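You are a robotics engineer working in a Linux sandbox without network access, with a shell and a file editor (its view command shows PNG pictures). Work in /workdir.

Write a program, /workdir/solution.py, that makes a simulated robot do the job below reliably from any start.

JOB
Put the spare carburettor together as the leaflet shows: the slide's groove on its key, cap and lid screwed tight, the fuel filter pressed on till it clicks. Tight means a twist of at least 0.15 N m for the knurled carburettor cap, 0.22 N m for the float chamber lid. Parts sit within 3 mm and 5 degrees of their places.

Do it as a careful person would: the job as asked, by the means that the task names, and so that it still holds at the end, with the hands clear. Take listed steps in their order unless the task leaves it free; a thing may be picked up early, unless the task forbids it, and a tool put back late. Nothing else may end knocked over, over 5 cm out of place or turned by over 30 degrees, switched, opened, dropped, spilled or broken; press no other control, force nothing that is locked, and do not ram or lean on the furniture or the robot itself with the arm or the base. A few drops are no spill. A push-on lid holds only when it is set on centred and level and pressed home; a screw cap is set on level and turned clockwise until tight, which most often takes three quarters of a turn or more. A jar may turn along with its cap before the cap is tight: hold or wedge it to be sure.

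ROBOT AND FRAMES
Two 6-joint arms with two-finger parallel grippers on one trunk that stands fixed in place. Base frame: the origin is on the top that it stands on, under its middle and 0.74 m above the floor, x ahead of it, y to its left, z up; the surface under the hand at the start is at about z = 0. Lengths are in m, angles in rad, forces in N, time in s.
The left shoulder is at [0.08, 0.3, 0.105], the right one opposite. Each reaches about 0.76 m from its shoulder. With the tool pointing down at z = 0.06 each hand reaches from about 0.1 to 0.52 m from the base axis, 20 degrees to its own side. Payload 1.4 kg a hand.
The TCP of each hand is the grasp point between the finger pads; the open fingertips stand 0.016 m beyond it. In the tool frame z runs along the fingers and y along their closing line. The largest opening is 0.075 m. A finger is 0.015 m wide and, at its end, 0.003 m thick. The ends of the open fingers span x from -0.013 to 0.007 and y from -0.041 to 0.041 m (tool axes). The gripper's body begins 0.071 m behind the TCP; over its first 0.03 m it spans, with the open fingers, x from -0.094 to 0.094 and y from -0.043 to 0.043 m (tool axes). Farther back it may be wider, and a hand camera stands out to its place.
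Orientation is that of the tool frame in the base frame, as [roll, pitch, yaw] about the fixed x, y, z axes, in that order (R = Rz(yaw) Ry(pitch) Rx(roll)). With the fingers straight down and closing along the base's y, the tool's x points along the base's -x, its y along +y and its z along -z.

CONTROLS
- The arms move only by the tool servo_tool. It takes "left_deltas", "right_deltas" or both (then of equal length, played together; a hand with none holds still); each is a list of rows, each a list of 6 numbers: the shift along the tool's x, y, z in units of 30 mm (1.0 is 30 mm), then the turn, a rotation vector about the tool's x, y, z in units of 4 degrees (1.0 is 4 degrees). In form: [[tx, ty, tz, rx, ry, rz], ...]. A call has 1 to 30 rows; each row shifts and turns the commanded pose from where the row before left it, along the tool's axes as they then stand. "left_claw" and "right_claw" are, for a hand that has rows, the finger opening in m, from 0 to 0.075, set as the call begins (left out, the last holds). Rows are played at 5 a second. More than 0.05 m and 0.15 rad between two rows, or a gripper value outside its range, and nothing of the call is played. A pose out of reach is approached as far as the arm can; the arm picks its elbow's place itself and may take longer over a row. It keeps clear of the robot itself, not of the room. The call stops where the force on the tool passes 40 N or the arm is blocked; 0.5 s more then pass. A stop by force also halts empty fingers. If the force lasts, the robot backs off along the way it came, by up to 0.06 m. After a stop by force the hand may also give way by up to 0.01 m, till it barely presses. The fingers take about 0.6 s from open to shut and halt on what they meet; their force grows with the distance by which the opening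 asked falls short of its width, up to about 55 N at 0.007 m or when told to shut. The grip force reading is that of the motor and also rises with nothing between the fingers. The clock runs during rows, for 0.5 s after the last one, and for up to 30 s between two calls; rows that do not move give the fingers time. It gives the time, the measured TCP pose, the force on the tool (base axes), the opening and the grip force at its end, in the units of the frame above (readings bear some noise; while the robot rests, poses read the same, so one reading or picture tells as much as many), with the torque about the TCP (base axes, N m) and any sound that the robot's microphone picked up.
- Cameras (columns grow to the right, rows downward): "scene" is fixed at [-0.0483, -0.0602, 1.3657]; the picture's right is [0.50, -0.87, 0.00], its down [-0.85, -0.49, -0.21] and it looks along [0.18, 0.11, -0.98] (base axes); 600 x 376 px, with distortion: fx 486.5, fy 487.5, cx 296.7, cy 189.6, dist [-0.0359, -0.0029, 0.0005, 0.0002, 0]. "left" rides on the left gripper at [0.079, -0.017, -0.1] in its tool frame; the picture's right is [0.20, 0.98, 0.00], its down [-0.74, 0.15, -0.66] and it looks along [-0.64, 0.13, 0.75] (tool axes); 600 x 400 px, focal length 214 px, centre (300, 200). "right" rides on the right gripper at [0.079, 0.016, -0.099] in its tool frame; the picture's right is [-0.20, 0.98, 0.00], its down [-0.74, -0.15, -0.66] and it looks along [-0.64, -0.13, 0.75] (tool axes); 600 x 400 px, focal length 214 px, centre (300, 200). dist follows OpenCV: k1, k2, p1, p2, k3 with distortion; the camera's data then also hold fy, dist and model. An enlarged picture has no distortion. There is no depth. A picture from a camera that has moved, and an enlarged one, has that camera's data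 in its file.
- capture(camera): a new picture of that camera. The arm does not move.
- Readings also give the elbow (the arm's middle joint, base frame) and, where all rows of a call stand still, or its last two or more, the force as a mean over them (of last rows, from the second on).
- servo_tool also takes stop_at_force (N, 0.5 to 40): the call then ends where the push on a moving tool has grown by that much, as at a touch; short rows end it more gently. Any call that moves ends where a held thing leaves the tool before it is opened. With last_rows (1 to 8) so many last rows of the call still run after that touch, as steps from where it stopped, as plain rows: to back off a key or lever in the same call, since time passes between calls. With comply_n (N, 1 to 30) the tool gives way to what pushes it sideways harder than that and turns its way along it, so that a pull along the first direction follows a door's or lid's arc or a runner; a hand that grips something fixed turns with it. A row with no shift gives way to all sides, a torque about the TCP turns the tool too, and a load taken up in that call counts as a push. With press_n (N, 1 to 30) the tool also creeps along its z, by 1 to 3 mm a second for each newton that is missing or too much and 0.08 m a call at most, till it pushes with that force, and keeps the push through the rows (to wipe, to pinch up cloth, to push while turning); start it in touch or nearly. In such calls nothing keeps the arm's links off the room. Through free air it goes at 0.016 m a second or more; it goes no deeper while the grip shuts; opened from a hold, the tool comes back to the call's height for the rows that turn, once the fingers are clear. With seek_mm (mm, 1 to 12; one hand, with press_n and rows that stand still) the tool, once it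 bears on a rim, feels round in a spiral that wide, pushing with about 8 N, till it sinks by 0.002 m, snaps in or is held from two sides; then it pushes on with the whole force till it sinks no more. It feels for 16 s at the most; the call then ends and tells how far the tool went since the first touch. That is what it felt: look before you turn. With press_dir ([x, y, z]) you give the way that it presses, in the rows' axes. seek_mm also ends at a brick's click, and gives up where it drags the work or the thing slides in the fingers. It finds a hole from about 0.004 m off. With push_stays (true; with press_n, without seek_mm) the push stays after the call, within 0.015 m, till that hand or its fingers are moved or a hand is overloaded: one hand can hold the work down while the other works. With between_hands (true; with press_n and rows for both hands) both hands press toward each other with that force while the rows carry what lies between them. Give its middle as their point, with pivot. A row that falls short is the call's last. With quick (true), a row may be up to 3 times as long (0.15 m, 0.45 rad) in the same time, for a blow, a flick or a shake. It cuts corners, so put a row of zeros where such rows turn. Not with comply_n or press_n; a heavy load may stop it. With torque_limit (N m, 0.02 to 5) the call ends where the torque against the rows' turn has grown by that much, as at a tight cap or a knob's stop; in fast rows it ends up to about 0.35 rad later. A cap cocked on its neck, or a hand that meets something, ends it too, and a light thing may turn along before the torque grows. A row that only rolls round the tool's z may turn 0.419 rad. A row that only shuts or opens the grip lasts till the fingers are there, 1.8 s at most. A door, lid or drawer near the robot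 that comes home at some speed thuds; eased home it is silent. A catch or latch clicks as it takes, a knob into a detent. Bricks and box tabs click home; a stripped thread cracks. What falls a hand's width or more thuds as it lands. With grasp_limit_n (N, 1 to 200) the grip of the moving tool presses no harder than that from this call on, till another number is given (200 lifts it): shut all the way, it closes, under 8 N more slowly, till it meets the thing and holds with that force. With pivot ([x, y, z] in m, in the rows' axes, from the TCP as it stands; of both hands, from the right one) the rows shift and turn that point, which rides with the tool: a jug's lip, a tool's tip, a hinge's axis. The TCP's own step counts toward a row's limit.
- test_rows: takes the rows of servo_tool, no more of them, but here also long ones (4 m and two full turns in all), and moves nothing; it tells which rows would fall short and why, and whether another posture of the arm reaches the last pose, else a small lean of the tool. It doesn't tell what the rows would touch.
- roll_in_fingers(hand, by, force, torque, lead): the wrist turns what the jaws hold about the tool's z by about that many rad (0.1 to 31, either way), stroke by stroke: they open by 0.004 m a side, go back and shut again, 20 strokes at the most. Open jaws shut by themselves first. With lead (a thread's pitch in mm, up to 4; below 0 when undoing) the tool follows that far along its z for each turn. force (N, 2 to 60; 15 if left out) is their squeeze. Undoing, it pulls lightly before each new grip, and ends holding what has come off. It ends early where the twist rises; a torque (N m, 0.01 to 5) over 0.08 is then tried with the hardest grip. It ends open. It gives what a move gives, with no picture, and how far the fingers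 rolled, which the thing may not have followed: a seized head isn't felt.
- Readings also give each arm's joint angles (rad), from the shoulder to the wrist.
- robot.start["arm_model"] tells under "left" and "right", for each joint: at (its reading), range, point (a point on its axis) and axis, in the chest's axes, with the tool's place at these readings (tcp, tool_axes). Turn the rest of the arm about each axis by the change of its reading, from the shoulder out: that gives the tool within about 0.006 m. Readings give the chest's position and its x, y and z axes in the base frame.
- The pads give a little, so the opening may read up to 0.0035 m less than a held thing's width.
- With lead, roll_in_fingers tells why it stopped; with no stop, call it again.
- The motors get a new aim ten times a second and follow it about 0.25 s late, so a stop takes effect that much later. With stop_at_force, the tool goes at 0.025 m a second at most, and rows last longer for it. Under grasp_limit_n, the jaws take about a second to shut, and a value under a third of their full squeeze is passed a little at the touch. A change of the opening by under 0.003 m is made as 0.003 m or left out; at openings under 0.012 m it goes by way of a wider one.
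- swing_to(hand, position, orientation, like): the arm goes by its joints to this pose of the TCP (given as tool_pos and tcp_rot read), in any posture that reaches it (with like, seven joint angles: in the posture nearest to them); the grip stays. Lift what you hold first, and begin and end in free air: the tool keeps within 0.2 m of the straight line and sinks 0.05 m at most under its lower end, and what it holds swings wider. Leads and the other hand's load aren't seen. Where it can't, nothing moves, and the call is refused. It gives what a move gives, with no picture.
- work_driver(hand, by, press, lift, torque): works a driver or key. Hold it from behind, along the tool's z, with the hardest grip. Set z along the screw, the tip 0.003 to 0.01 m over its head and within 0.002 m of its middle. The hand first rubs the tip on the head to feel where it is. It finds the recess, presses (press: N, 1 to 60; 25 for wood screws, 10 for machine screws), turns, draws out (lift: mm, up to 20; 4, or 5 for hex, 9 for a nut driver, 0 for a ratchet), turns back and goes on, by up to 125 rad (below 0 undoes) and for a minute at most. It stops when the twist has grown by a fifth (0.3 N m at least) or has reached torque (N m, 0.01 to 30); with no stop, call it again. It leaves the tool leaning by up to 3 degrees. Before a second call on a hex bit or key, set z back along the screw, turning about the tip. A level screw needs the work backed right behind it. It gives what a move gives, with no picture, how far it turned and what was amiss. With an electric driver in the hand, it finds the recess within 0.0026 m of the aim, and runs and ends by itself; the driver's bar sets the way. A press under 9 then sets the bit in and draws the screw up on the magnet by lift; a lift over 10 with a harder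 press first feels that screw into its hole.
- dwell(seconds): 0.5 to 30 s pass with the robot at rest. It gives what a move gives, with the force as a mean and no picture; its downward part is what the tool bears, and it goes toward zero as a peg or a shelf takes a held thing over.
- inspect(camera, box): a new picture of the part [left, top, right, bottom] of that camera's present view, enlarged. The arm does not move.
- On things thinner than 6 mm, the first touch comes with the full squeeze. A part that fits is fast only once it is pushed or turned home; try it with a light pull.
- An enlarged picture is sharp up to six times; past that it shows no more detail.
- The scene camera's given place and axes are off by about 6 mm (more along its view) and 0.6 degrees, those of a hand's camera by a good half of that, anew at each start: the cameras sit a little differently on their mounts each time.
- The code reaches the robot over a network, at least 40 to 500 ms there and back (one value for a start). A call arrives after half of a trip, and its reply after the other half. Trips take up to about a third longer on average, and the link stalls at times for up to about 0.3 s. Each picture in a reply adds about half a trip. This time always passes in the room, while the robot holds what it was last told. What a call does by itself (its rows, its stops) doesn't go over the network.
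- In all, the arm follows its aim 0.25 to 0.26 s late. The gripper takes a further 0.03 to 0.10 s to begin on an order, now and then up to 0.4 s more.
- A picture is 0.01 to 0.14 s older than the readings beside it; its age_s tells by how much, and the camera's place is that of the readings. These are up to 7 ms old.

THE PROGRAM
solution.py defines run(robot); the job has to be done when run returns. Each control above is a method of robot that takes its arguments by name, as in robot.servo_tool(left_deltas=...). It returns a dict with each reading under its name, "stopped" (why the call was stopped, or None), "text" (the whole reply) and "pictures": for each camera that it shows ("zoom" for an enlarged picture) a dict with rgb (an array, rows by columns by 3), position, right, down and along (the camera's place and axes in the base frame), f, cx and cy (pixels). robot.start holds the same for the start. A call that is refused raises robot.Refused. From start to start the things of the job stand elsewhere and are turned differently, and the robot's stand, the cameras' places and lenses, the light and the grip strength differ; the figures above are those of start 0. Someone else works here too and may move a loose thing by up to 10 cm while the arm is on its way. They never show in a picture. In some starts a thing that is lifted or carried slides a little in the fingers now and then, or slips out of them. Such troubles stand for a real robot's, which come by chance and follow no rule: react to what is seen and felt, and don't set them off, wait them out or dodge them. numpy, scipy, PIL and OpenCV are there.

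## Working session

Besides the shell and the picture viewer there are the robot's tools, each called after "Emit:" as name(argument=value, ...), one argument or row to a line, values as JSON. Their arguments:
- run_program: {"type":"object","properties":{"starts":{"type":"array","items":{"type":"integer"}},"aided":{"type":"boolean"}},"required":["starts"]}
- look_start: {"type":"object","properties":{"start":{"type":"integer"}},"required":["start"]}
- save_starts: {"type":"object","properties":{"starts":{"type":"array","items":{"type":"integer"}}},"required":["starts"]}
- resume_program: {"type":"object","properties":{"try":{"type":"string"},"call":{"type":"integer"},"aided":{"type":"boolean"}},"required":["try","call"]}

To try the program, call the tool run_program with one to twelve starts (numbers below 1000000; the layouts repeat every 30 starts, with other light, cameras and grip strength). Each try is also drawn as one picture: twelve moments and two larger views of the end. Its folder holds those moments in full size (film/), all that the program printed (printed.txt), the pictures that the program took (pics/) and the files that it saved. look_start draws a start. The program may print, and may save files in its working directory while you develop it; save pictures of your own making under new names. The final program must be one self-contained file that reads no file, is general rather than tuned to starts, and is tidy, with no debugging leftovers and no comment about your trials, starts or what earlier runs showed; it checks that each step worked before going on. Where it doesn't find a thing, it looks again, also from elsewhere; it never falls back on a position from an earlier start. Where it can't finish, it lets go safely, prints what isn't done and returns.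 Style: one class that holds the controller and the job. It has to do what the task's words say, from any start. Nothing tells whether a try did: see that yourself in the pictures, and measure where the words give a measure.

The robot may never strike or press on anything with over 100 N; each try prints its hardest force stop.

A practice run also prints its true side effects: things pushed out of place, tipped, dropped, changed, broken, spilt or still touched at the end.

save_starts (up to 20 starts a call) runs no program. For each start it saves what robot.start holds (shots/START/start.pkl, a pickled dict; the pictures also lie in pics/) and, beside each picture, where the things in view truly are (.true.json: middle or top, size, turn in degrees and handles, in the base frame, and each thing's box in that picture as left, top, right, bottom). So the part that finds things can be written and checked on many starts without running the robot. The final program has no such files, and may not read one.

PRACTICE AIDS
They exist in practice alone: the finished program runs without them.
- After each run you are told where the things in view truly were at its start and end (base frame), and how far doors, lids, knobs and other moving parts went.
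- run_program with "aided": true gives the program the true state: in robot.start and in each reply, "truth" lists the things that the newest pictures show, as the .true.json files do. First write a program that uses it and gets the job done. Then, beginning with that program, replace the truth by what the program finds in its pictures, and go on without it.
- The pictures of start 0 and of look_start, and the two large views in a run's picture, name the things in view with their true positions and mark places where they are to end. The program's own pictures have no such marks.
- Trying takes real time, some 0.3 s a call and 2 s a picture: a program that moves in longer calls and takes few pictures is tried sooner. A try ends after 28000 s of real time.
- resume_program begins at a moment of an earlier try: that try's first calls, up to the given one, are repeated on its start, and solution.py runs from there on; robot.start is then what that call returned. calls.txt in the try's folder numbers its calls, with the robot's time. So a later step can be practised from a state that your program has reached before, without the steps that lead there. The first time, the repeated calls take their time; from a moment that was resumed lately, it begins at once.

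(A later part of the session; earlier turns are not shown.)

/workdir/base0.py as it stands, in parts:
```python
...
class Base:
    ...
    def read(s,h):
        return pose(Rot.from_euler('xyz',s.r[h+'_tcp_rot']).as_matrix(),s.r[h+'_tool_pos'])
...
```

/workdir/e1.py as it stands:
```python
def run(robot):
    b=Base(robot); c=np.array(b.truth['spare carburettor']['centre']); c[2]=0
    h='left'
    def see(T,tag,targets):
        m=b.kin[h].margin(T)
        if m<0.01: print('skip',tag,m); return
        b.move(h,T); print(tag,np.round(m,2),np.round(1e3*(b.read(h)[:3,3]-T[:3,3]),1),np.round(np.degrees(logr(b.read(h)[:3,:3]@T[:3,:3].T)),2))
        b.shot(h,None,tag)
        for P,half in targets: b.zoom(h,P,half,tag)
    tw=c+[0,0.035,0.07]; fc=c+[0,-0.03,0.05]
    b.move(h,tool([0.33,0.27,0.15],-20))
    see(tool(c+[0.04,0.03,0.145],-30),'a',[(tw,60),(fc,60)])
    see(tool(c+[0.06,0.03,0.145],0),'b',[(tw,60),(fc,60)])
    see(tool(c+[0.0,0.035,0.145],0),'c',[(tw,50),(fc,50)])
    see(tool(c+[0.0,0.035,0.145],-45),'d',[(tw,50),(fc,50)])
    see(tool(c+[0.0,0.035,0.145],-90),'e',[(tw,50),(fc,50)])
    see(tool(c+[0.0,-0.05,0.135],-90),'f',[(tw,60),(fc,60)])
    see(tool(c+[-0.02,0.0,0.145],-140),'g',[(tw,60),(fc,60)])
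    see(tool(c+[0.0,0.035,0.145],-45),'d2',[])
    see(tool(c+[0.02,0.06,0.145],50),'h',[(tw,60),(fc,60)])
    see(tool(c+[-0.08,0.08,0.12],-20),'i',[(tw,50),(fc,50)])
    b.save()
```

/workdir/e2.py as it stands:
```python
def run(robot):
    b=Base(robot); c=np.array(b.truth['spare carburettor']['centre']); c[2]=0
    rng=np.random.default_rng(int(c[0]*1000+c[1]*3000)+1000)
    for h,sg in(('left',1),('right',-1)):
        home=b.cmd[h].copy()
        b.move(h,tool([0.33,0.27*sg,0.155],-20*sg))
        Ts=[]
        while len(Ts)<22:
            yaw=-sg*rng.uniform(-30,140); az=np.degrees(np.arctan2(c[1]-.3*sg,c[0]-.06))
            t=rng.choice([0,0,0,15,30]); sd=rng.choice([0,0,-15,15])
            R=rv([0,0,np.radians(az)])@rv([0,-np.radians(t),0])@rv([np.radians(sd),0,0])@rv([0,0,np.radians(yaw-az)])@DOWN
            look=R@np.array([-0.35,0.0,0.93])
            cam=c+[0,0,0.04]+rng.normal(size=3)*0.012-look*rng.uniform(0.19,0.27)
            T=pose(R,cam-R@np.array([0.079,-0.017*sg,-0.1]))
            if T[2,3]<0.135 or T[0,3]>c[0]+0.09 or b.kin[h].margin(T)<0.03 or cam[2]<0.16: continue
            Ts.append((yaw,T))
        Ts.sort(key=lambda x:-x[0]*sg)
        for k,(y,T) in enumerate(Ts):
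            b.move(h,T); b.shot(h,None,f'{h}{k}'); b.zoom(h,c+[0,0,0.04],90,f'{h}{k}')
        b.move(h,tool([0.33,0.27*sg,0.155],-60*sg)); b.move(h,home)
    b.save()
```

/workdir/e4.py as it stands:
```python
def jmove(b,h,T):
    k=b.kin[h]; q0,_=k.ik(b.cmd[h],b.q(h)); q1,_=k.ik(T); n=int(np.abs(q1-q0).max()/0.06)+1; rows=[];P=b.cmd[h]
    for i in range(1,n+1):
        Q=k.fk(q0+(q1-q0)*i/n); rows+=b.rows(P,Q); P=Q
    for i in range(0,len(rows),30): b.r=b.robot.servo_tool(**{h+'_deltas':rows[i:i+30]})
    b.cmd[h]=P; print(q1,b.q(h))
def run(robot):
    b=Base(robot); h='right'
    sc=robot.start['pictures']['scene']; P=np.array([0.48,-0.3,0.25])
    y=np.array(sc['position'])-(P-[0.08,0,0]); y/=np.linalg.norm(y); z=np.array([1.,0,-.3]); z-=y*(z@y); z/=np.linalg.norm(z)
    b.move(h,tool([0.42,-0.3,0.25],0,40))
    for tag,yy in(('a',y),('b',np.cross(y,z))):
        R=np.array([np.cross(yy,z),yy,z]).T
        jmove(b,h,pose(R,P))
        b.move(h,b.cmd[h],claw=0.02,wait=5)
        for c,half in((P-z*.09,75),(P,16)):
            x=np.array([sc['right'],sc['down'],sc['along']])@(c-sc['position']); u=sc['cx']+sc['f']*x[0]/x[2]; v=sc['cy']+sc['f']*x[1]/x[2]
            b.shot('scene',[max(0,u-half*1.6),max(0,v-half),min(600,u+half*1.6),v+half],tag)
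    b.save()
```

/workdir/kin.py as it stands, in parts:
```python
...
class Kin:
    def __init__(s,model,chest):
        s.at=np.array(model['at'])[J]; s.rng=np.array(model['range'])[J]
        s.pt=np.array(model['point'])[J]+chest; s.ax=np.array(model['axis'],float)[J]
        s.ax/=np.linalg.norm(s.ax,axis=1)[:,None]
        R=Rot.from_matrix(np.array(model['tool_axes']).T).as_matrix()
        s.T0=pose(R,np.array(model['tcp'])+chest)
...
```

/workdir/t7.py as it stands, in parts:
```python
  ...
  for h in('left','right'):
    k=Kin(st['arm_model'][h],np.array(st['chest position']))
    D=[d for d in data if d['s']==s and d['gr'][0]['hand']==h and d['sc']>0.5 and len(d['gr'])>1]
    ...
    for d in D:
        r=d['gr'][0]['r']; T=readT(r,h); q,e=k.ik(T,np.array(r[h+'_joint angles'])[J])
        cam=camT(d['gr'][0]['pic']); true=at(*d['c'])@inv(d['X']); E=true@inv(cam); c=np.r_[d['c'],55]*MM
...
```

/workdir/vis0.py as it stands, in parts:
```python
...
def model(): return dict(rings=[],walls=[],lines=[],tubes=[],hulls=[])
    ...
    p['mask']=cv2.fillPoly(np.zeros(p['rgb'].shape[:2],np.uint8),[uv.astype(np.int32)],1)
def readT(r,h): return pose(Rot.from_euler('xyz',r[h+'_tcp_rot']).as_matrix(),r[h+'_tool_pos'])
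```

View /workdir/v/a.png

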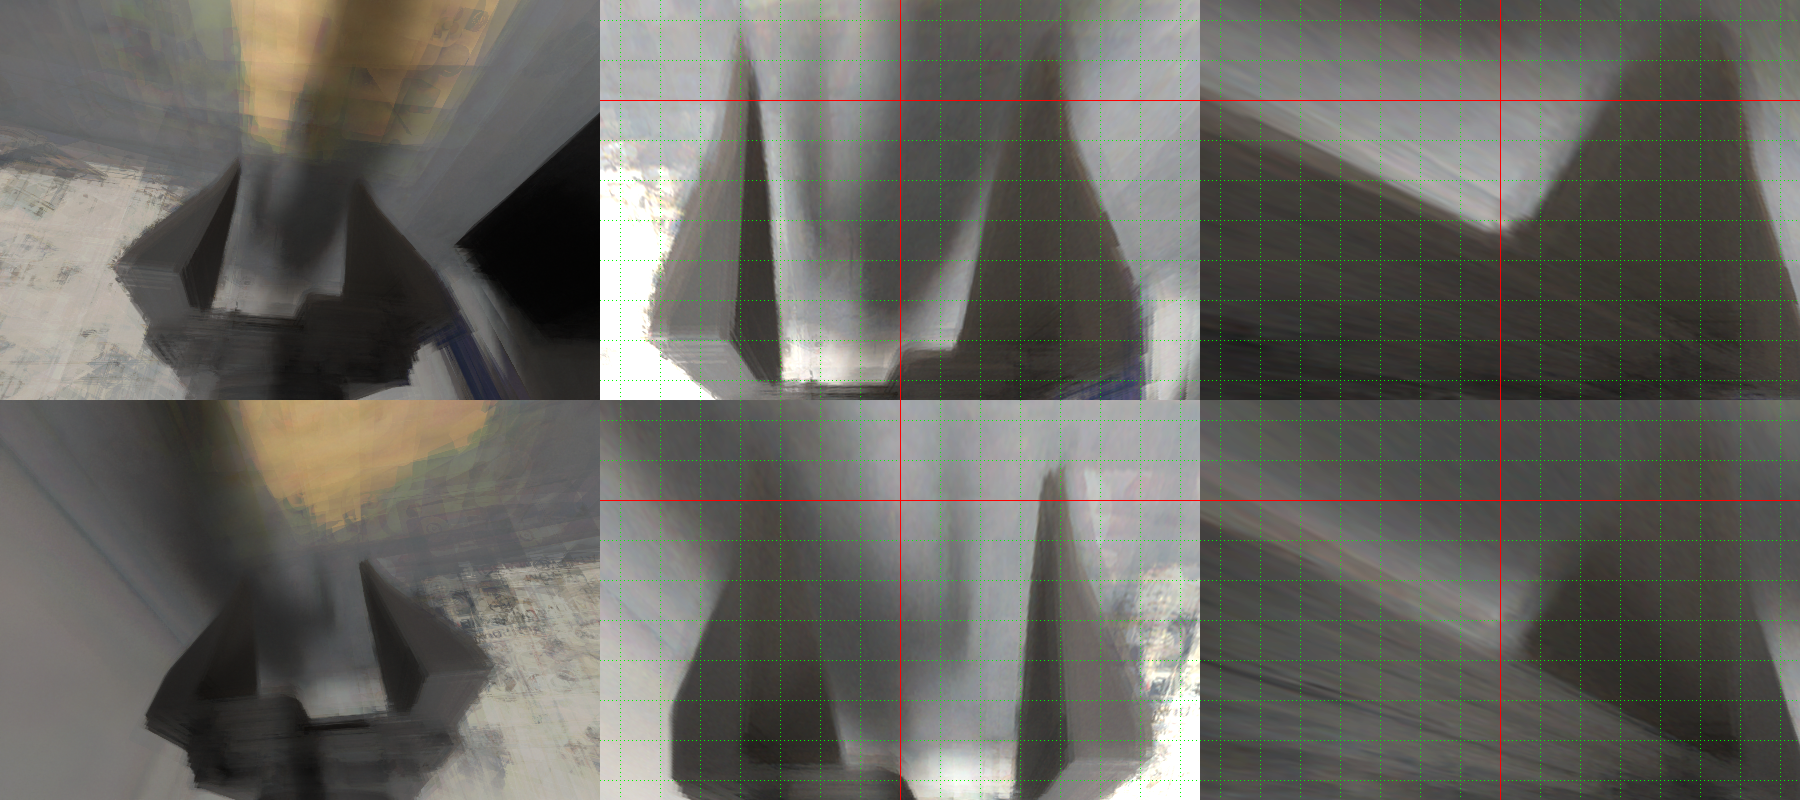

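```bash
mkdir -p /workdir/src /workdir/old && cd /workdir && mv carb0.py e1.py e2.py e3.py e4.py t?.py old/ && cat > src/a_geo.py <<'E'
"""Puts the spare carburettor together with two arms and their hand cameras.

Lengths are in mm and angles in rad; poses are 4 x 4 matrices and may be stacked.
"""
import cv2
import numpy as np
from scipy.optimize import least_squares
from scipy.spatial import ConvexHull
from scipy.spatial.transform import Rotation

PI = np.pi
DEG = PI / 180
X, Y, Z = np.eye(3)
inv = np.linalg.inv
norm = np.linalg.norm


# ------------------------------------------------------------------ poses

def pose(p=(0, 0, 0), R=np.eye(3)):
    p, R = np.asarray(p, float), np.asarray(R, float)
    T = np.zeros(np.broadcast_shapes(p.shape[:-1], R.shape[:-2]) + (4, 4))
    T[..., :3, :3], T[..., :3, 3], T[..., 3, 3] = R, p, 1
    return T


def shift(x=0, y=0, z=0):
    return pose(np.stack(np.broadcast_arrays(x, y, z), -1))


def turn(axis, angle):
    """Pose turned about one of the axes X, Y, Z."""
    K = np.cross(np.eye(3), axis)
    angle = np.asarray(angle, float)[..., None, None]
    return pose(R=np.eye(3) + np.sin(angle) * K + (1 - np.cos(angle)) * (K @ K))


def from_six(v):
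    """Pose of a shift and a rotation vector."""
    v = np.asarray(v, float)
    R = Rotation.from_rotvec(v[..., 3:].reshape(-1, 3).copy()).as_matrix()
    return pose(v[..., :3], R.reshape(v.shape[:-1] + (3, 3)))


def to_six(T):
    w = Rotation.from_matrix(T[..., :3, :3].reshape(-1, 3, 3)).as_rotvec()
    return np.concatenate([T[..., :3, 3], w.reshape(T.shape[:-2] + (3,))], -1)


def place(T, P):
    """The points P, given in the frame T, in the frame that T is given in."""
    return np.asarray(P, float) @ np.swapaxes(T[..., :3, :3], -1, -2) + T[..., None, :3, 3]


def wrap(angle):
    return (angle + PI) % (2 * PI) - PI


def unit(v):
    return v / (norm(v, axis=-1, keepdims=True) + 1e-12)


def ring(radius, z, n=24):
    a = (np.arange(n) + 0.5) * 2 * PI / n
    return np.c_[radius * np.cos(a), radius * np.sin(a), np.full(n, z)]


def tilt_of(T):
    return np.arccos(np.clip(T[..., 2, 2], -1, 1))


def between(A, B, n):
    """n poses on the straight way from A to B, ending at B."""
    return A @ from_six(np.outer(np.arange(1, n + 1) / n, to_six(inv(A) @ B)))


def grid(*axes):
    return [a.ravel() for a in np.meshgrid(*axes, indexing='ij')]


# ------------------------------------------------------------------ arm model

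JOINT_AXES = (Z, Y, Y, Y, Z, X)
TOOL_AXES = np.array([[0., 0, 1], [0, 1, 0], [-1, 0, 0]])
DOWN = turn(Y, PI)

# Expected size of the errors of an arm: a small pose before each joint and behind the
# last one, then the parts of each joint's error that go with the sine and the cosine.
ERROR_SIZE = np.array([[10, 10, 10, .02, .02, .04]]
                      + [[1, 1, 1, *(.008 + .03 * axis)] for axis in JOINT_AXES[1:]]
                      + [[1, 1, 1, .006, .006, .006]] + [[.015] * 6] * 2)


def build_arm(model, chest):
    """Link lengths and joint limits from the robot's own description."""
    joints = [0, 1, 3, 4, 5, 6]
    P = 1000 * (np.array(model['point'])[joints] + chest)
    axes = np.array(model['axis'])[joints]
    tool = from_six(to_six(pose(1000 * (np.array(model['tcp']) + chest),
                                np.array(model['tool_axes']).T)))
    wrist = P[5] + axes[5] * ((P[4] - P[5]) @ axes[5])
    links = [np.r_[P[0, :2], P[1, 2]], norm((P[1] - P[0])[:2]) * X]
    links += [norm(a - b) * X for a, b in ((P[2], P[1]), (P[3], P[2]), (wrist, P[3]))] + [0 * X]
    tip = pose(TOOL_AXES @ tool[:3, :3].T @ (tool[:3, 3] - wrist), TOOL_AXES)
    arm = dict(links=np.array(links), tip=tip, errors=np.zeros(ERROR_SIZE.shape))
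    q = angles_of(arm, tool)
    moved = to_six(tool_at(arm, q + 0.01 * np.eye(6)) @ inv(tool_at(arm, q)))[:, 3:]
    signs = np.sign((moved * axes).sum(1))[:, None]
    play = np.array(model['range'])[joints] - np.array(model['at'])[joints, None]
    arm['limits'] = np.sort(q[:, None] + signs * play)
    return arm


def tool_at(arm, q, errors=None):
    """Tool pose at the joint angles q: as read, or with the errors as it truly is."""
    T = np.eye(4)
    if errors is not None:
        q = q + errors[..., 7, :] * np.sin(q) + errors[..., 8, :] * np.cos(q)
        flaws = from_six(errors[..., :7, :])
    for k, axis in enumerate(JOINT_AXES):
        T = T @ pose(arm['links'][k])
        if errors is not None:
            T = T @ flaws[..., k, :, :]
        T = T @ turn(axis, q[..., k])
    return T @ arm['tip'] if errors is None else T @ flaws[..., 6, :, :] @ arm['tip']


def angles_of(arm, T):
    """Joint angles at which the tool reads T; a pose too far off gives a straight elbow."""
    base, (offset, upper, fore, drop) = arm['links'][0], arm['links'][1:5, 0]
    wrist = T @ inv(arm['tip'])
    w = wrist[..., :3, 3] - base
    swing = np.arctan2(w[..., 1], w[..., 0])
    R = (turn(Z, -swing) @ wrist)[..., :3, :3]
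    pitch = wrap(np.arctan2(-R[..., 2, 0], R[..., 0, 0]) - 1) + 1
    out = np.hypot(w[..., 0], w[..., 1]) - offset - drop * np.cos(pitch)
    down = -w[..., 2] - drop * np.sin(pitch)
    elbow = np.arccos(np.clip((out ** 2 + down ** 2 - upper ** 2 - fore ** 2)
                              / (2 * upper * fore), -1, 1))
    lift = np.arctan2(down, out) - np.arctan2(fore * np.sin(elbow), upper + fore * np.cos(elbow))
    return np.stack([swing, lift, elbow, pitch - lift - elbow,
                     np.arcsin(np.clip(R[..., 1, 0], -1, 1)),
                     np.arctan2(-R[..., 1, 2], R[..., 1, 1])], -1)


def solve(arm, T):
    """Joint readings at which the tool truly is at T."""
    want = angles_of(arm, T)
    q = want
    for _ in range(3):
        q = q + wrap(want - angles_of(arm, tool_at(arm, q, arm['errors'])))
    return q


def joint_room(arm, q):
    return np.minimum(q - arm['limits'][:, 0], arm['limits'][:, 1] - q).min(-1)


def fit_errors(arm, sightings):
    """The arm's errors that best explain where the camera was seen to be.

    A sighting holds the joint angles, the seen thing's pose in the tool frame, its pose in
    the world, and the expected error of the six numbers.
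    """
    q, seen, known, spread = (np.array(part) for part in zip(*sightings))
    x = (arm['errors'] / ERROR_SIZE).ravel()
    probes = np.r_[np.zeros((1, x.size)), 0.01 * np.eye(x.size)]
    for _ in range(4):
        errors = (x + probes).reshape(-1, 1, *ERROR_SIZE.shape) * ERROR_SIZE
        miss = to_six(inv(known) @ tool_at(arm, q, errors) @ seen) / spread
        weight = (1 + (miss[0] ** 2).mean(1, keepdims=True) / 4) ** -0.5
        miss = (miss * weight).reshape(len(probes), -1)
        A = (miss[1:] - miss[0]) / 0.01
        x = x - np.linalg.solve(A @ A.T + np.eye(x.size), A @ miss[0] + x)
    return x.reshape(ERROR_SIZE.shape) * ERROR_SIZE
E
cat > src/b_vis.py <<'E'


# ------------------------------------------------------------------ shapes and their edges

def shape(rings=(), walls=(), lines=(), tubes=(), hulls=()):
    """A thing's edges and the solids that hide them; round pieces lie about the z axis.

    rings: (radius, z, side), with side 1 or -1 for the near or the far half alone;
    walls: (radius, z, radius, z); lines: pairs of points; tubes: (inner radius, outer
    radius, bottom, top); hulls: sets of corner points.
    """
    own = np.eye(4)
    return dict(rings=[(own, *r) for r in rings], walls=[(own, *w) for w in walls],
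                lines=[(own, np.array(ends, float)) for ends in lines],
                tubes=[(own, *t) for t in tubes],
                hulls=[(own, np.unique(ConvexHull(h).equations.round(6), axis=0)) for h in hulls])


def join(*pieces):
    """One shape from pairs of a pose and a shape."""
    return {kind: [(T @ item[0], *item[1:]) for T, piece in pieces for item in piece[kind]]
            for kind in ('rings', 'walls', 'lines', 'tubes', 'hulls')}


def corners(xs, ys, zs):
    return np.stack(grid(xs, ys, zs), 1).astype(float)


def chain(points):
    return list(zip(points[:-1], points[1:]))


def hidden(solid, P, eye, slack=0.25):
    """Which of the points P the shape hides from the eye."""
    reach = norm(eye - P, axis=1)
    rays = (eye - P) / reach[:, None]
    out = np.zeros(len(P), bool)
    for T, inner, outer, bottom, top in solid['tubes']:
        o, d = (P - T[:3, 3]) @ T[:3, :3], rays @ T[:3, :3] + 1e-9
        flat = (d[:, :2] ** 2).sum(1)
        mid = -(o[:, :2] * d[:, :2]).sum(1) / flat
        half_out, half_in = (np.sqrt(np.maximum(mid ** 2 - ((o[:, :2] ** 2).sum(1) - r * r) / flat, 0))
                             for r in (outer - slack, inner + slack))
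        ends = np.sort((np.array([bottom + slack, top - slack]) - o[:, 2:]) / d[:, 2:])
        enter = np.maximum(np.maximum(mid - half_out, ends[:, 0]), 0)
        leave = np.minimum(np.minimum(mid + half_out, ends[:, 1]), reach)
        out |= (leave > enter) & ((inner == 0) | (enter < mid - half_in) | (leave > mid + half_in))
    for T, planes in solid['hulls']:
        o, d = (P - T[:3, 3]) @ T[:3, :3], rays @ T[:3, :3] @ planes[:, :3].T + 1e-9
        t = -(o @ planes[:, :3].T + planes[:, 3] + slack) / d
        out |= (np.minimum(np.where(d > 0, t, np.inf).min(1), reach)
                > np.maximum(np.where(d < 0, t, 0).max(1), 0))
    return out


def outline(thing, eye, spacing):
    """Points and directions of the edges that the thing shows to the eye, in its own frame."""
    points, ways = [], []

    def add_line(T, a, b):
        n = max(2, int(norm(b - a) / spacing))
        points.append(place(T, a + np.outer((np.arange(n) + 0.5) / n, b - a)))
        ways.append(np.tile(T[:3, :3] @ unit(b - a), (n, 1)))

    for T, radius, z, side in thing['rings']:
        P = ring(radius, z, max(8, int(2 * PI * radius / spacing)))
        P = P[side * ((place(inv(T), [eye]) - P) * P)[:, :2].sum(1) >= 0]
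        points.append(place(T, P))
        ways.append(unit(np.cross(Z, P)) @ T[:3, :3].T)
    for T, r0, z0, r1, z1 in thing['walls']:
        e = place(inv(T), [eye])[0]
        level = (r0 + (r1 - r0) * (e[2] - z0) / (z1 - z0)) / (np.hypot(*e[:2]) + 1e-9)
        if abs(level) < 0.95:
            for a in np.arctan2(e[1], e[0]) + np.arccos(level) * np.array([1, -1]):
                out = np.array([np.cos(a), np.sin(a), 0])
                add_line(T, r0 * out + z0 * Z, r1 * out + z1 * Z)
    for T, ends in thing['lines']:
        add_line(T, *ends)
    points, ways = np.vstack(points), np.vstack(ways)
    shown = ~hidden(thing, points, eye)
    return points[shown], ways[shown]


# ------------------------------------------------------------------ pictures

def make_view(picture, camera, cover):
    """A picture with its camera's pose and the shape of whatever stands before the lens."""
    rgb = picture['rgb'].astype(np.float32) / 255
    return dict(rgb=rgb, soft=cv2.GaussianBlur(np.sqrt(rgb + 0.01), (0, 0), 0.8), camera=camera,
                f=picture['f'], centre=np.array([picture['cx'], picture['cy']]) - 0.5, cover=cover)


def project(view, P):
    Q = (P - view['camera'][:3, 3]) @ view['camera'][:3, :3]
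    return Q[..., :2] / np.maximum(Q[..., 2:], 1) * view['f'] + view['centre']


def ground(view, uv, z):
    """Where the rays through the pixels meet the level z."""
    uv = np.atleast_2d(uv)
    rays = np.c_[(uv - view['centre']) / view['f'], np.ones(len(uv))] @ view['camera'][:3, :3].T
    eye = view['camera'][:3, 3]
    return eye + rays * (z - eye[2]) / np.minimum(rays[:, 2:], -1e-3)


def sample(image, uv):
    uv = uv.astype(np.float32)
    return cv2.remap(image, uv[..., 0], uv[..., 1], cv2.INTER_LINEAR, borderMode=cv2.BORDER_REPLICATE)


def in_sight(view, P):
    uv = project(view, P)
    inside = (uv > 2).all(1) & (uv < np.array(view['rgb'].shape[1::-1]) - 3).all(1)
    return inside & ~hidden(view['cover'], P, view['camera'][:3, 3], -1.0)


def edges_in(view, thing, T, spacing):
    """The thing's visible edge points: in the world, in the picture, and their normals there."""
    P, ways = outline(thing, place(inv(T), [view['camera'][:3, 3]])[0], spacing)
    P, ways = place(T, P), ways @ T[:3, :3].T
    shown = in_sight(view, P)
    P, ways = P[shown], ways[shown]
    uv = project(view, P)
    return P, uv, unit(project(view, P + 0.1 * ways) - uv) @ np.array([[0, 1], [-1, 0]])


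def nearest_edge(view, uv, normals, sigma):
    """Offset along each normal to the likeliest edge in the picture, and a weight for it."""
    reach = np.ceil(2.5 * sigma) + 2
    steps = np.arange(-reach, reach + 0.1, 0.5)
    spots = uv[:, None] + steps[:, None] * normals[:, None]
    along = (normals @ np.array([[0, 1], [-1, 0]]))[:, None]
    line = sum(sample(view['soft'], spots + k * along) for k in (-1.5, 0, 1.5)) / 3
    slope, steps = norm(line[:, 4:] - line[:, :-4], axis=2) / 2, steps[3:-3]
    mid = slope[:, 1:-1]
    peaks = (mid > slope[:, :-2]) & (mid >= slope[:, 2:])
    merit = peaks * mid / (mid + 0.03) * np.exp(-0.5 * (steps / sigma) ** 2)
    i, j = np.arange(len(uv)), merit.argmax(1)
    a, b, c = slope[i, j], slope[i, j + 1], slope[i, j + 2]
    found = merit[i, j] > 0
    offset = steps[j] + 0.25 * (a - c) / np.minimum(a - 2 * b + c, -1e-9)
    return found * offset, found * b * b / (b * b + 0.015 ** 2)


def edge_terms(view, thing, T, sigma, spacing):
    """Edge points, their miss in sigmas, its change with a shift of each point, and weights."""
    P, uv, normals = edges_in(view, thing, T, spacing)
    if len(P) == 0:
        return P, np.zeros(0), P, np.zeros(0)
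    R = view['camera'][:3, :3]
    Q = (P - view['camera'][:3, 3]) @ R
    pixels = max(1.0, sigma * view['f'] / np.median(Q[:, 2]))
    offset, weight = nearest_edge(view, uv, normals, pixels)
    change = np.c_[normals, -(normals * Q[:, :2]).sum(1) / Q[:, 2]] * view['f'] / Q[:, 2:]
    return P, offset / pixels, change @ R.T / pixels, weight


def fit_edges(views, thing, T, sigmas, leeway=(20, 20, 20, .3, .3, .3), spacing=1.0):
    """Moves the shape from T onto its edges in the views; gives the pose and a score in 0..1.

    sigmas: how far off (mm) edges are looked for in each round; leeway: how far the pose
    is expected to lie from T, in world axes.
    """
    start, stiff = T, 1 / np.array(leeway, float) ** 2
    for sigma in sigmas:
        terms = [edge_terms(view, thing, T, sigma, spacing) for view in views]
        P, miss, change, weight = (np.concatenate(part) for part in zip(*terms))
        if len(P) < 12:
            return start, 0.0
        A = np.c_[change, np.cross(P - T[:3, 3], change)]
        gone = np.r_[T[:3, 3] - start[:3, 3], to_six(T @ inv(start))[3:]]
        step = np.zeros(6)
        for _ in range(5):
            w = weight / (1 + 4 * (miss - A @ step) ** 2)
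            step = np.linalg.solve((A.T * w) @ A + np.diag(stiff), (A.T * w) @ miss - stiff * gone)
        T = pose(T[:3, 3] + step[:3], from_six(step)[:3, :3] @ T[:3, :3])
    return T, w.mean()


def fit_blobs(view, T, blobs, leeway):
    """Moves a thing from T until the outlines of its points match those of coloured patches."""
    ways = ring(1, 0, 32)[:, :2].T
    scale = view['f'] / norm(T[:3, 3] - view['camera'][:3, 3])
    wanted = [(pixels @ ways).max(0) for _, pixels in blobs]

    def moved(x):
        return pose(T[:3, 3]) @ from_six(x * leeway) @ pose(R=T[:3, :3])

    def miss(x):
        reached = [(project(view, place(moved(x), points)) @ ways).max(0) for points, _ in blobs]
        return np.r_[(np.concatenate(reached) - np.concatenate(wanted)) / scale, x]

    x = least_squares(miss, np.zeros(6), loss='soft_l1').x
    result = least_squares(miss, x, loss='cauchy')
    return moved(result.x), np.median(np.abs(result.fun[:-6]))
E
cat > dv.py <<'E'
# offline helpers
import pickle,glob,os,sys,json,time
for f in sorted(glob.glob('/workdir/src/[a-h]_*.py')): exec(compile(open(f).read(),f,'exec'))
np.set_printoptions(precision=2,suppress=True,linewidth=200)
def load(n,s=None,name='log.pkl'):
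    f=glob.glob(f'/workdir/runs/{n:03d}_start{"*" if s is None else s}/{name}')[0]; return pickle.load(open(f,'rb'))
def cam_of(p): return from_six(to_six(pose(1000*np.array(p['position']),np.array([p['right'],p['down'],p['along']]).T)))
def read_of(r,h): return pose(1000*np.array(r[h+'_tool_pos']),Rotation.from_euler('xyz',r[h+'_tcp_rot']).as_matrix())
def tile(ims,out='/workdir/v/a.png',cols=3,scale=1):
    ims=[(np.clip(i,0,1)*255).astype(np.uint8) if i.dtype!=np.uint8 else i for i in ims]
    ims=[np.dstack([i]*3) if i.ndim==2 else i for i in ims]
    if scale!=1: ims=[cv2.resize(i,None,fx=scale,fy=scale,interpolation=cv2.INTER_AREA if scale<1 else cv2.INTER_CUBIC) for i in ims]
    h=max(i.shape[0] for i in ims);w=max(i.shape[1] for i in ims);rows=-(-len(ims)//cols)
    M=np.zeros((h*rows,w*cols,3),np.uint8)
    for k,i in enumerate(ims): M[k//cols*h:k//cols*h+i.shape[0],k%cols*w:k%cols*w+i.shape[1]]=i
    cv2.imwrite(out,M[:,:,::-1])
def im8(view,gain=1): return (np.clip(view['rgb']*gain,0,1)*255).astype(np.uint8)
def dots(im,uv,col=(0,255,0),r=0):
    for u,v in uv:
        if abs(u)<1e4 and abs(v)<1e4:
            if r==0:
                if 0<=round(v)<im.shape[0] and 0<=round(u)<im.shape[1]: im[round(v),round(u)]=col
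            else: cv2.circle(im,(int(round(u*8)),int(round(v*8))),int(r*8),col,-1,cv2.LINE_AA,3)
    return im
def draw(view,thing,T,im=None,col=(0,255,0),sp=1.0,r=0,gain=1):
    return dots(im8(view,gain) if im is None else im,edges_in(view,thing,T,sp)[1],col,r)
def text(im,s,y=14): cv2.putText(im,s,(3,y),0,0.5,(255,255,0),1,cv2.LINE_AA); return im
def bundle(g,free,obs,poses,sigmas,leeway=(20,20,20,.3,.3,.3),sp=1.0,gl=3.0,verbose=True):
    """obs: (fn(g)->shape, view, pose index)"""
    g=dict(g); nf=len(free); n=nf+6*len(poses); start=[T.copy() for T in poses]; g0=np.array([g[f] for f in free])
    stiff=np.r_[np.full(nf,1/gl**2),np.tile(1/np.array(leeway,float)**2,len(poses))]
    from scipy.spatial import cKDTree
    for sg in sigmas:
        A=[];r=[];W=[]
        for fn,view,k in obs:
            T=poses[k]; m=fn(g); P,miss,ch,w=edge_terms(view,m,T,sg,sp)
            if len(P)==0: continue
            a=np.zeros((len(P),n)); eye=place(inv(T),[view['camera'][:3,3]])[0]
            for i,f in enumerate(free):
                m2=dict(fn({**g,f:g[f]+.02}),tubes=[],hulls=[]); Q,D=outline(m2,eye,sp); Q=place(T,Q); D=D@T[:3,:3].T
                j=cKDTree(Q).query(P)[1]; d=Q[j]-P; d-=D[j]*(d*D[j]).sum(1)[:,None]; d[norm(d,axis=1)>0.1]=0
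                a[:,i]=(d*ch).sum(1)/.02
            a[:,nf+6*k:nf+6*k+6]=np.c_[ch,np.cross(P-T[:3,3],ch)]
            from scipy import sparse
            A.append(sparse.csr_matrix(a));r.append(miss);W.append(w)
        A=sparse.vstack(A).tocsr();r=np.concatenate(r);W=np.concatenate(W);d=np.zeros(n)
        gone=np.r_[np.array([g[f] for f in free])-g0,np.concatenate([np.r_[T[:3,3]-S[:3,3],to_six(T@inv(S))[3:]] for T,S in zip(poses,start)])]
        for _ in range(6):
            w=W/(1+4*(r-A@d)**2); H=(A.T@A.multiply(w[:,None])).toarray()+np.diag(stiff); d=np.linalg.solve(H,A.T@(w*r)-stiff*gone)
        for i,f in enumerate(free): g[f]+=d[i]
        for k,T in enumerate(poses):
            e=d[nf+6*k:nf+6*k+6]; poses[k]=pose(T[:3,3]+e[:3],from_six(e)[:3,:3]@T[:3,:3])
    if verbose:
        sd=np.sqrt(np.diag(inv(H)))[:nf]; print('score %.2f'%w.mean(),' '.join('%s=%.2f(%.2f)'%(f,g[f],s) for f,s in zip(free,sd)))
    return g
E
cat > t1.py <<'E'
from dv import *
st=pickle.load(open('shots/0/start.pkl','rb'))
for h in('left','right'):
    arm=build_arm(st['arm_model'][h],np.array(st['chest position'])); print(arm['links'],arm['tip'],arm['limits'].T)
    d=[]
    for e in load(5,0)+load(6,0):
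        T=read_of(e['r'],h); q=angles_of(arm,T); assert np.abs(tool_at(arm,q)-T).max()<1e-6 or print(np.abs(tool_at(arm,q)-T).max())==None
        j=np.array(e['r'][h+'_joint angles'])[[0,1,3,4,5,6]]; d.append(np.r_[q-j,q+j])
    print(np.std(d,0)*1000)
# finger bundle
def fingers(g,gap):
    L=[];H=[]
    for s in(1,-1):
        y=lambda t:s*(gap/2+t)
        pts=[(g['x0'],y(g['t0']),g['z0']),(g['x1'],y(g['t1']),g['z1']),(g['x2'],y(g['t2']),g['z2'])]
        L+=chain(pts)+[((7,y(0.3),16),(7,y(1.5),16))]*3
    return shape(lines=L)
g=dict(x0=7,t0=2.5,z0=14.5,x1=7,t1=6,z1=-12,x2=7,t2=23,z2=-52)
obs=[];poses=[];key={}
for s in(0,1,3):
    for e in load(6,s):
        if e['tag'][:2]!='f0' or e['box'] is None: continue
        h=e['hand']; k=key.setdefault((s,h),len(key))
        if k==len(poses): poses.append(np.eye(4))
        v=make_view(e['pic'],inv(read_of(e['r'],h))@cam_of(e['pic']),shape()); gap=1000*e['r'][h+'_finger_gap']
        obs.append((lambda g,gap=gap:fingers(g,gap),v,k))
for k in range(len(poses)):
    O=[o for o in obs if o[2]==k]; best=[]
    for dx,dy in zip(*grid([-4,0,4],[-4,0,4])):
        P=[shift(dx,dy,0)]; bundle(g,[],[(a,b,0) for a,b,_ in O],P,[2,1.5,1,.6],(3,3,3,.005,.005,.005),verbose=False)
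        best.append((np.mean([ (lambda t:(t[3]/(1+4*t[1]**2)).mean() if len(t[1]) else 0)(edge_terms(b,a(g),P[0],.5,1)) for a,b,_ in O]),P[0]))
    sc,poses[k]=max(best,key=lambda b:b[0]); print(k,sc,to_six(poses[k]))
g=bundle(g,list(g),obs,poses,[1.5,1,1,.6,.6,.4,.3,.3],(3,3,3,.005,.005,.005))
for T in poses: print(to_six(T)*[1,1,1,57,57,57])
tile([draw(v,f(g),poses[k],gain=1.5) for f,v,k in obs[0:20:2]][:9],scale=.7)
pickle.dump((g,poses,key),open('v/fing.pkl','wb'))
E
python3 t1.py
```

```text
[[ 59.9  300.2  105.1 ]
 [ 20.     0.     0.  ]
 [264.     0.     0.  ]
 [252.23   0.     0.  ]
 [ 74.05   0.     0.  ]
 [  0.     0.     0.  ]] [[  0.     0.     1.   166.29]
 [  0.     1.     0.     0.02]
 [ -1.     0.     0.   -44.01]
 [  0.     0.     0.     1.  ]] [[-3.02 -3.11 -0.21 -1.3  -1.54 -2.06]
 [ 2.58  0.49  2.81  1.78  1.54  2.06]]
[1099.98    1.      1.01    1.1     0.66 1287.11    0.64  612.83  613.71  329.33  303.21    0.93]
[[  59.9  -299.8   105.1 ]
 [  20.      0.      0.  ]
 [ 264.01    0.      0.  ]
 [ 252.21    0.      0.  ]
 [  74.01    0.      0.  ]
 [   0.      0.      0.  ]] [[  0.     0.     1.   166.26]
 [  0.     1.     0.    -0.03]
 [ -1.     0.     0.   -44.  ]
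 [  0.     0.     0.     1.  ]] [[-2.58 -3.11 -0.21 -1.3  -1.54 -2.06]
 [ 3.02  0.49  2.81  1.78  1.54  2.06]]
[   0.89    0.79    1.26    0.85  252.93    0.9   970.12  477.77  614.05  312.04    0.66 1297.14]
0 0.538054417596543 [ 5.89 -0.61 -5.19 -0.   -0.02 -0.01]
1 0.48319689494172974 [ 0.21 -0.52 -4.38  0.   -0.02  0.01]
2 0.5756918692838695 [-0.12 -1.56  0.34 -0.   -0.02  0.  ]
3 0.5089735480678952 [-3.17  0.84 -2.05  0.   -0.02  0.01]
4 0.5420385348232263 [ 2.73 -2.18 -2.52 -0.   -0.02  0.  ]
5 0.5024439409853684 [ 5.1   3.02 -0.71  0.01 -0.02  0.  ]
score 0.59 x0=7.33(0.53) t0=1.88(0.52) z0=14.40(2.96) x1=7.57(0.54) t1=6.36(0.04) z1=-12.14(0.89) x2=7.79(0.56) t2=22.56(1.17) z2=-52.17(2.78)
[ 5.83 -0.73 -5.98 -0.03 -1.04 -0.34]
[ 0.07 -0.42 -5.64  0.08 -1.39  0.37]
[-0.38 -1.55  0.06 -0.11 -0.85  0.05]
[-3.21  0.95 -2.78 -0.02 -1.12  0.47]
[ 2.43 -2.2  -2.87 -0.24 -1.03 -0.01]
[ 5.15  3.13 -1.69  0.33 -0.86 -0.01]
```

View /workdir/v/a.png

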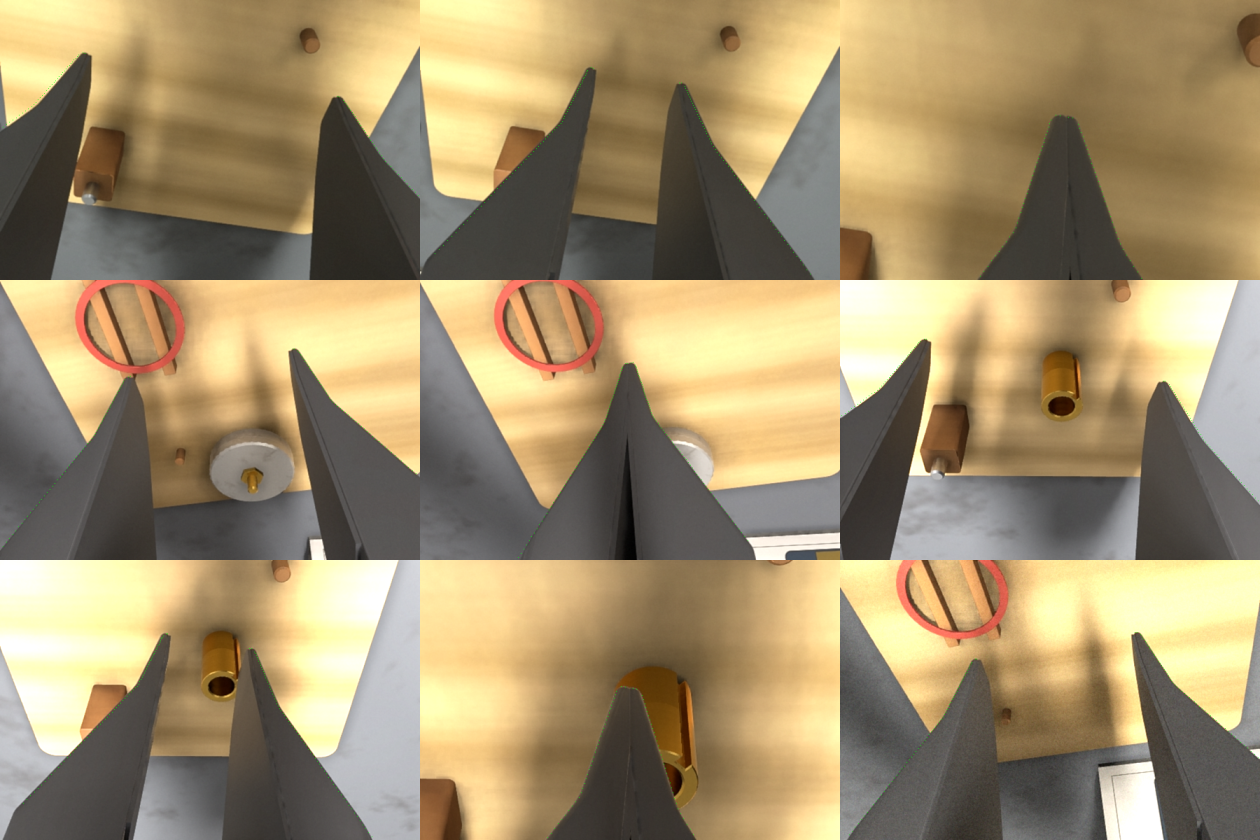

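```bash
cd /workdir && cat > t2.py <<'E'
from dv import *
exec(open('t1.py').read().split('# finger bundle')[1].split('for k in range(len(poses))')[0])
g,poses,key=pickle.load(open('v/fing.pkl','rb'))
# take the mean rotation out
M=from_six(np.r_[0,0,0,0,np.mean([to_six(T)[4] for T in poses]),0]); M=shift(7,0,16)@M@shift(-7,0,-16)
for k in'012':
    p=place(M,[[g['x'+k],0,g['z'+k]]])[0]; g['x'+k],g['z'+k]=p[0],p[2]
poses=[T@inv(M) for T in poses]
g=bundle(g,['x0','t0','x1','t1','z1','x2','t2'],obs,poses,[.6,.4,.3,.3],(3,3,3,.005,.005,.005)); print(g)
for T in poses: print(to_six(T)*[1,1,1,57,57,57])
ims=[]
for s,h,gp in((0,'left','f0.075'),(1,'right','f0.075'),(3,'left','f0.025')):
    e=[e for e in load(6,s) if e['tag']==gp and e['hand']==h and e['box'] is None][0]; e2=[e for e in load(6,s) if e['tag']==gp and e['hand']==h and e['box'] is not None][0]
    gap=1000*e['r'][h+'_finger_gap']; sg=1 if h=='left' else -1
    v,v2=[make_view(x['pic'],inv(poses[key[s,h]])@inv(read_of(e['r'],h))@cam_of(x['pic']),shape()) for x in(e,e2)]
    ims.append(im8(v,1.5))
    y,z=np.meshgrid(np.arange(-75,75,.25),np.arange(25,-75,-.25))
    for P in (np.stack([8+0*y,y,z],-1),np.stack([y-50,gap/2*sg+0*y,z],-1)):
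        uv=project(v2,P); ins=((uv>0)&(uv<[599,399])).all(-1)[...,None]
        im=(np.clip(np.where(ins,sample(v2['rgb'],uv),sample(v['rgb'],project(v,P)))*1.8,0,1)*255).astype(np.uint8)
        im[20::40,::4]=(0,255,0); im[::4,20::40]=(0,255,0); im[100,:]=(255,0,0); im[:,300]=(255,0,0)
        ims.append(im)
tile(ims)
pickle.dump((g,poses,key),open('v/fing2.pkl','wb'))
E
python3 t2.py
```

```text
score 0.59 x0=7.28(0.53) t0=1.90(0.15) x1=8.00(0.55) t1=6.36(0.04) z1=-11.99(0.88) x2=8.96(0.55) t2=22.61(0.36)
{'x0': np.float64(7.277879475703135), 't0': np.float64(1.9029179517206924), 'z0': np.float64(14.404693372503534), 'x1': np.float64(8.000554118709998), 't1': np.float64(6.356688186989344), 'z1': np.float64(-11.985728809141225), 'x2': np.float64(8.963139432046908), 't2': np.float64(22.609401325763468), 'z2': np.float64(-52.14718771254371)}
[ 5.63 -0.74 -6.   -0.03  0.01 -0.34]
[-0.15 -0.43 -5.66  0.09 -0.4   0.39]
[-0.57 -1.55  0.04 -0.11  0.22  0.04]
[-3.41  0.95 -2.8  -0.02 -0.07  0.49]
[ 2.23 -2.2  -2.89 -0.26  0.04 -0.04]
[ 4.94  3.13 -1.69  0.32  0.19 -0.03]
```

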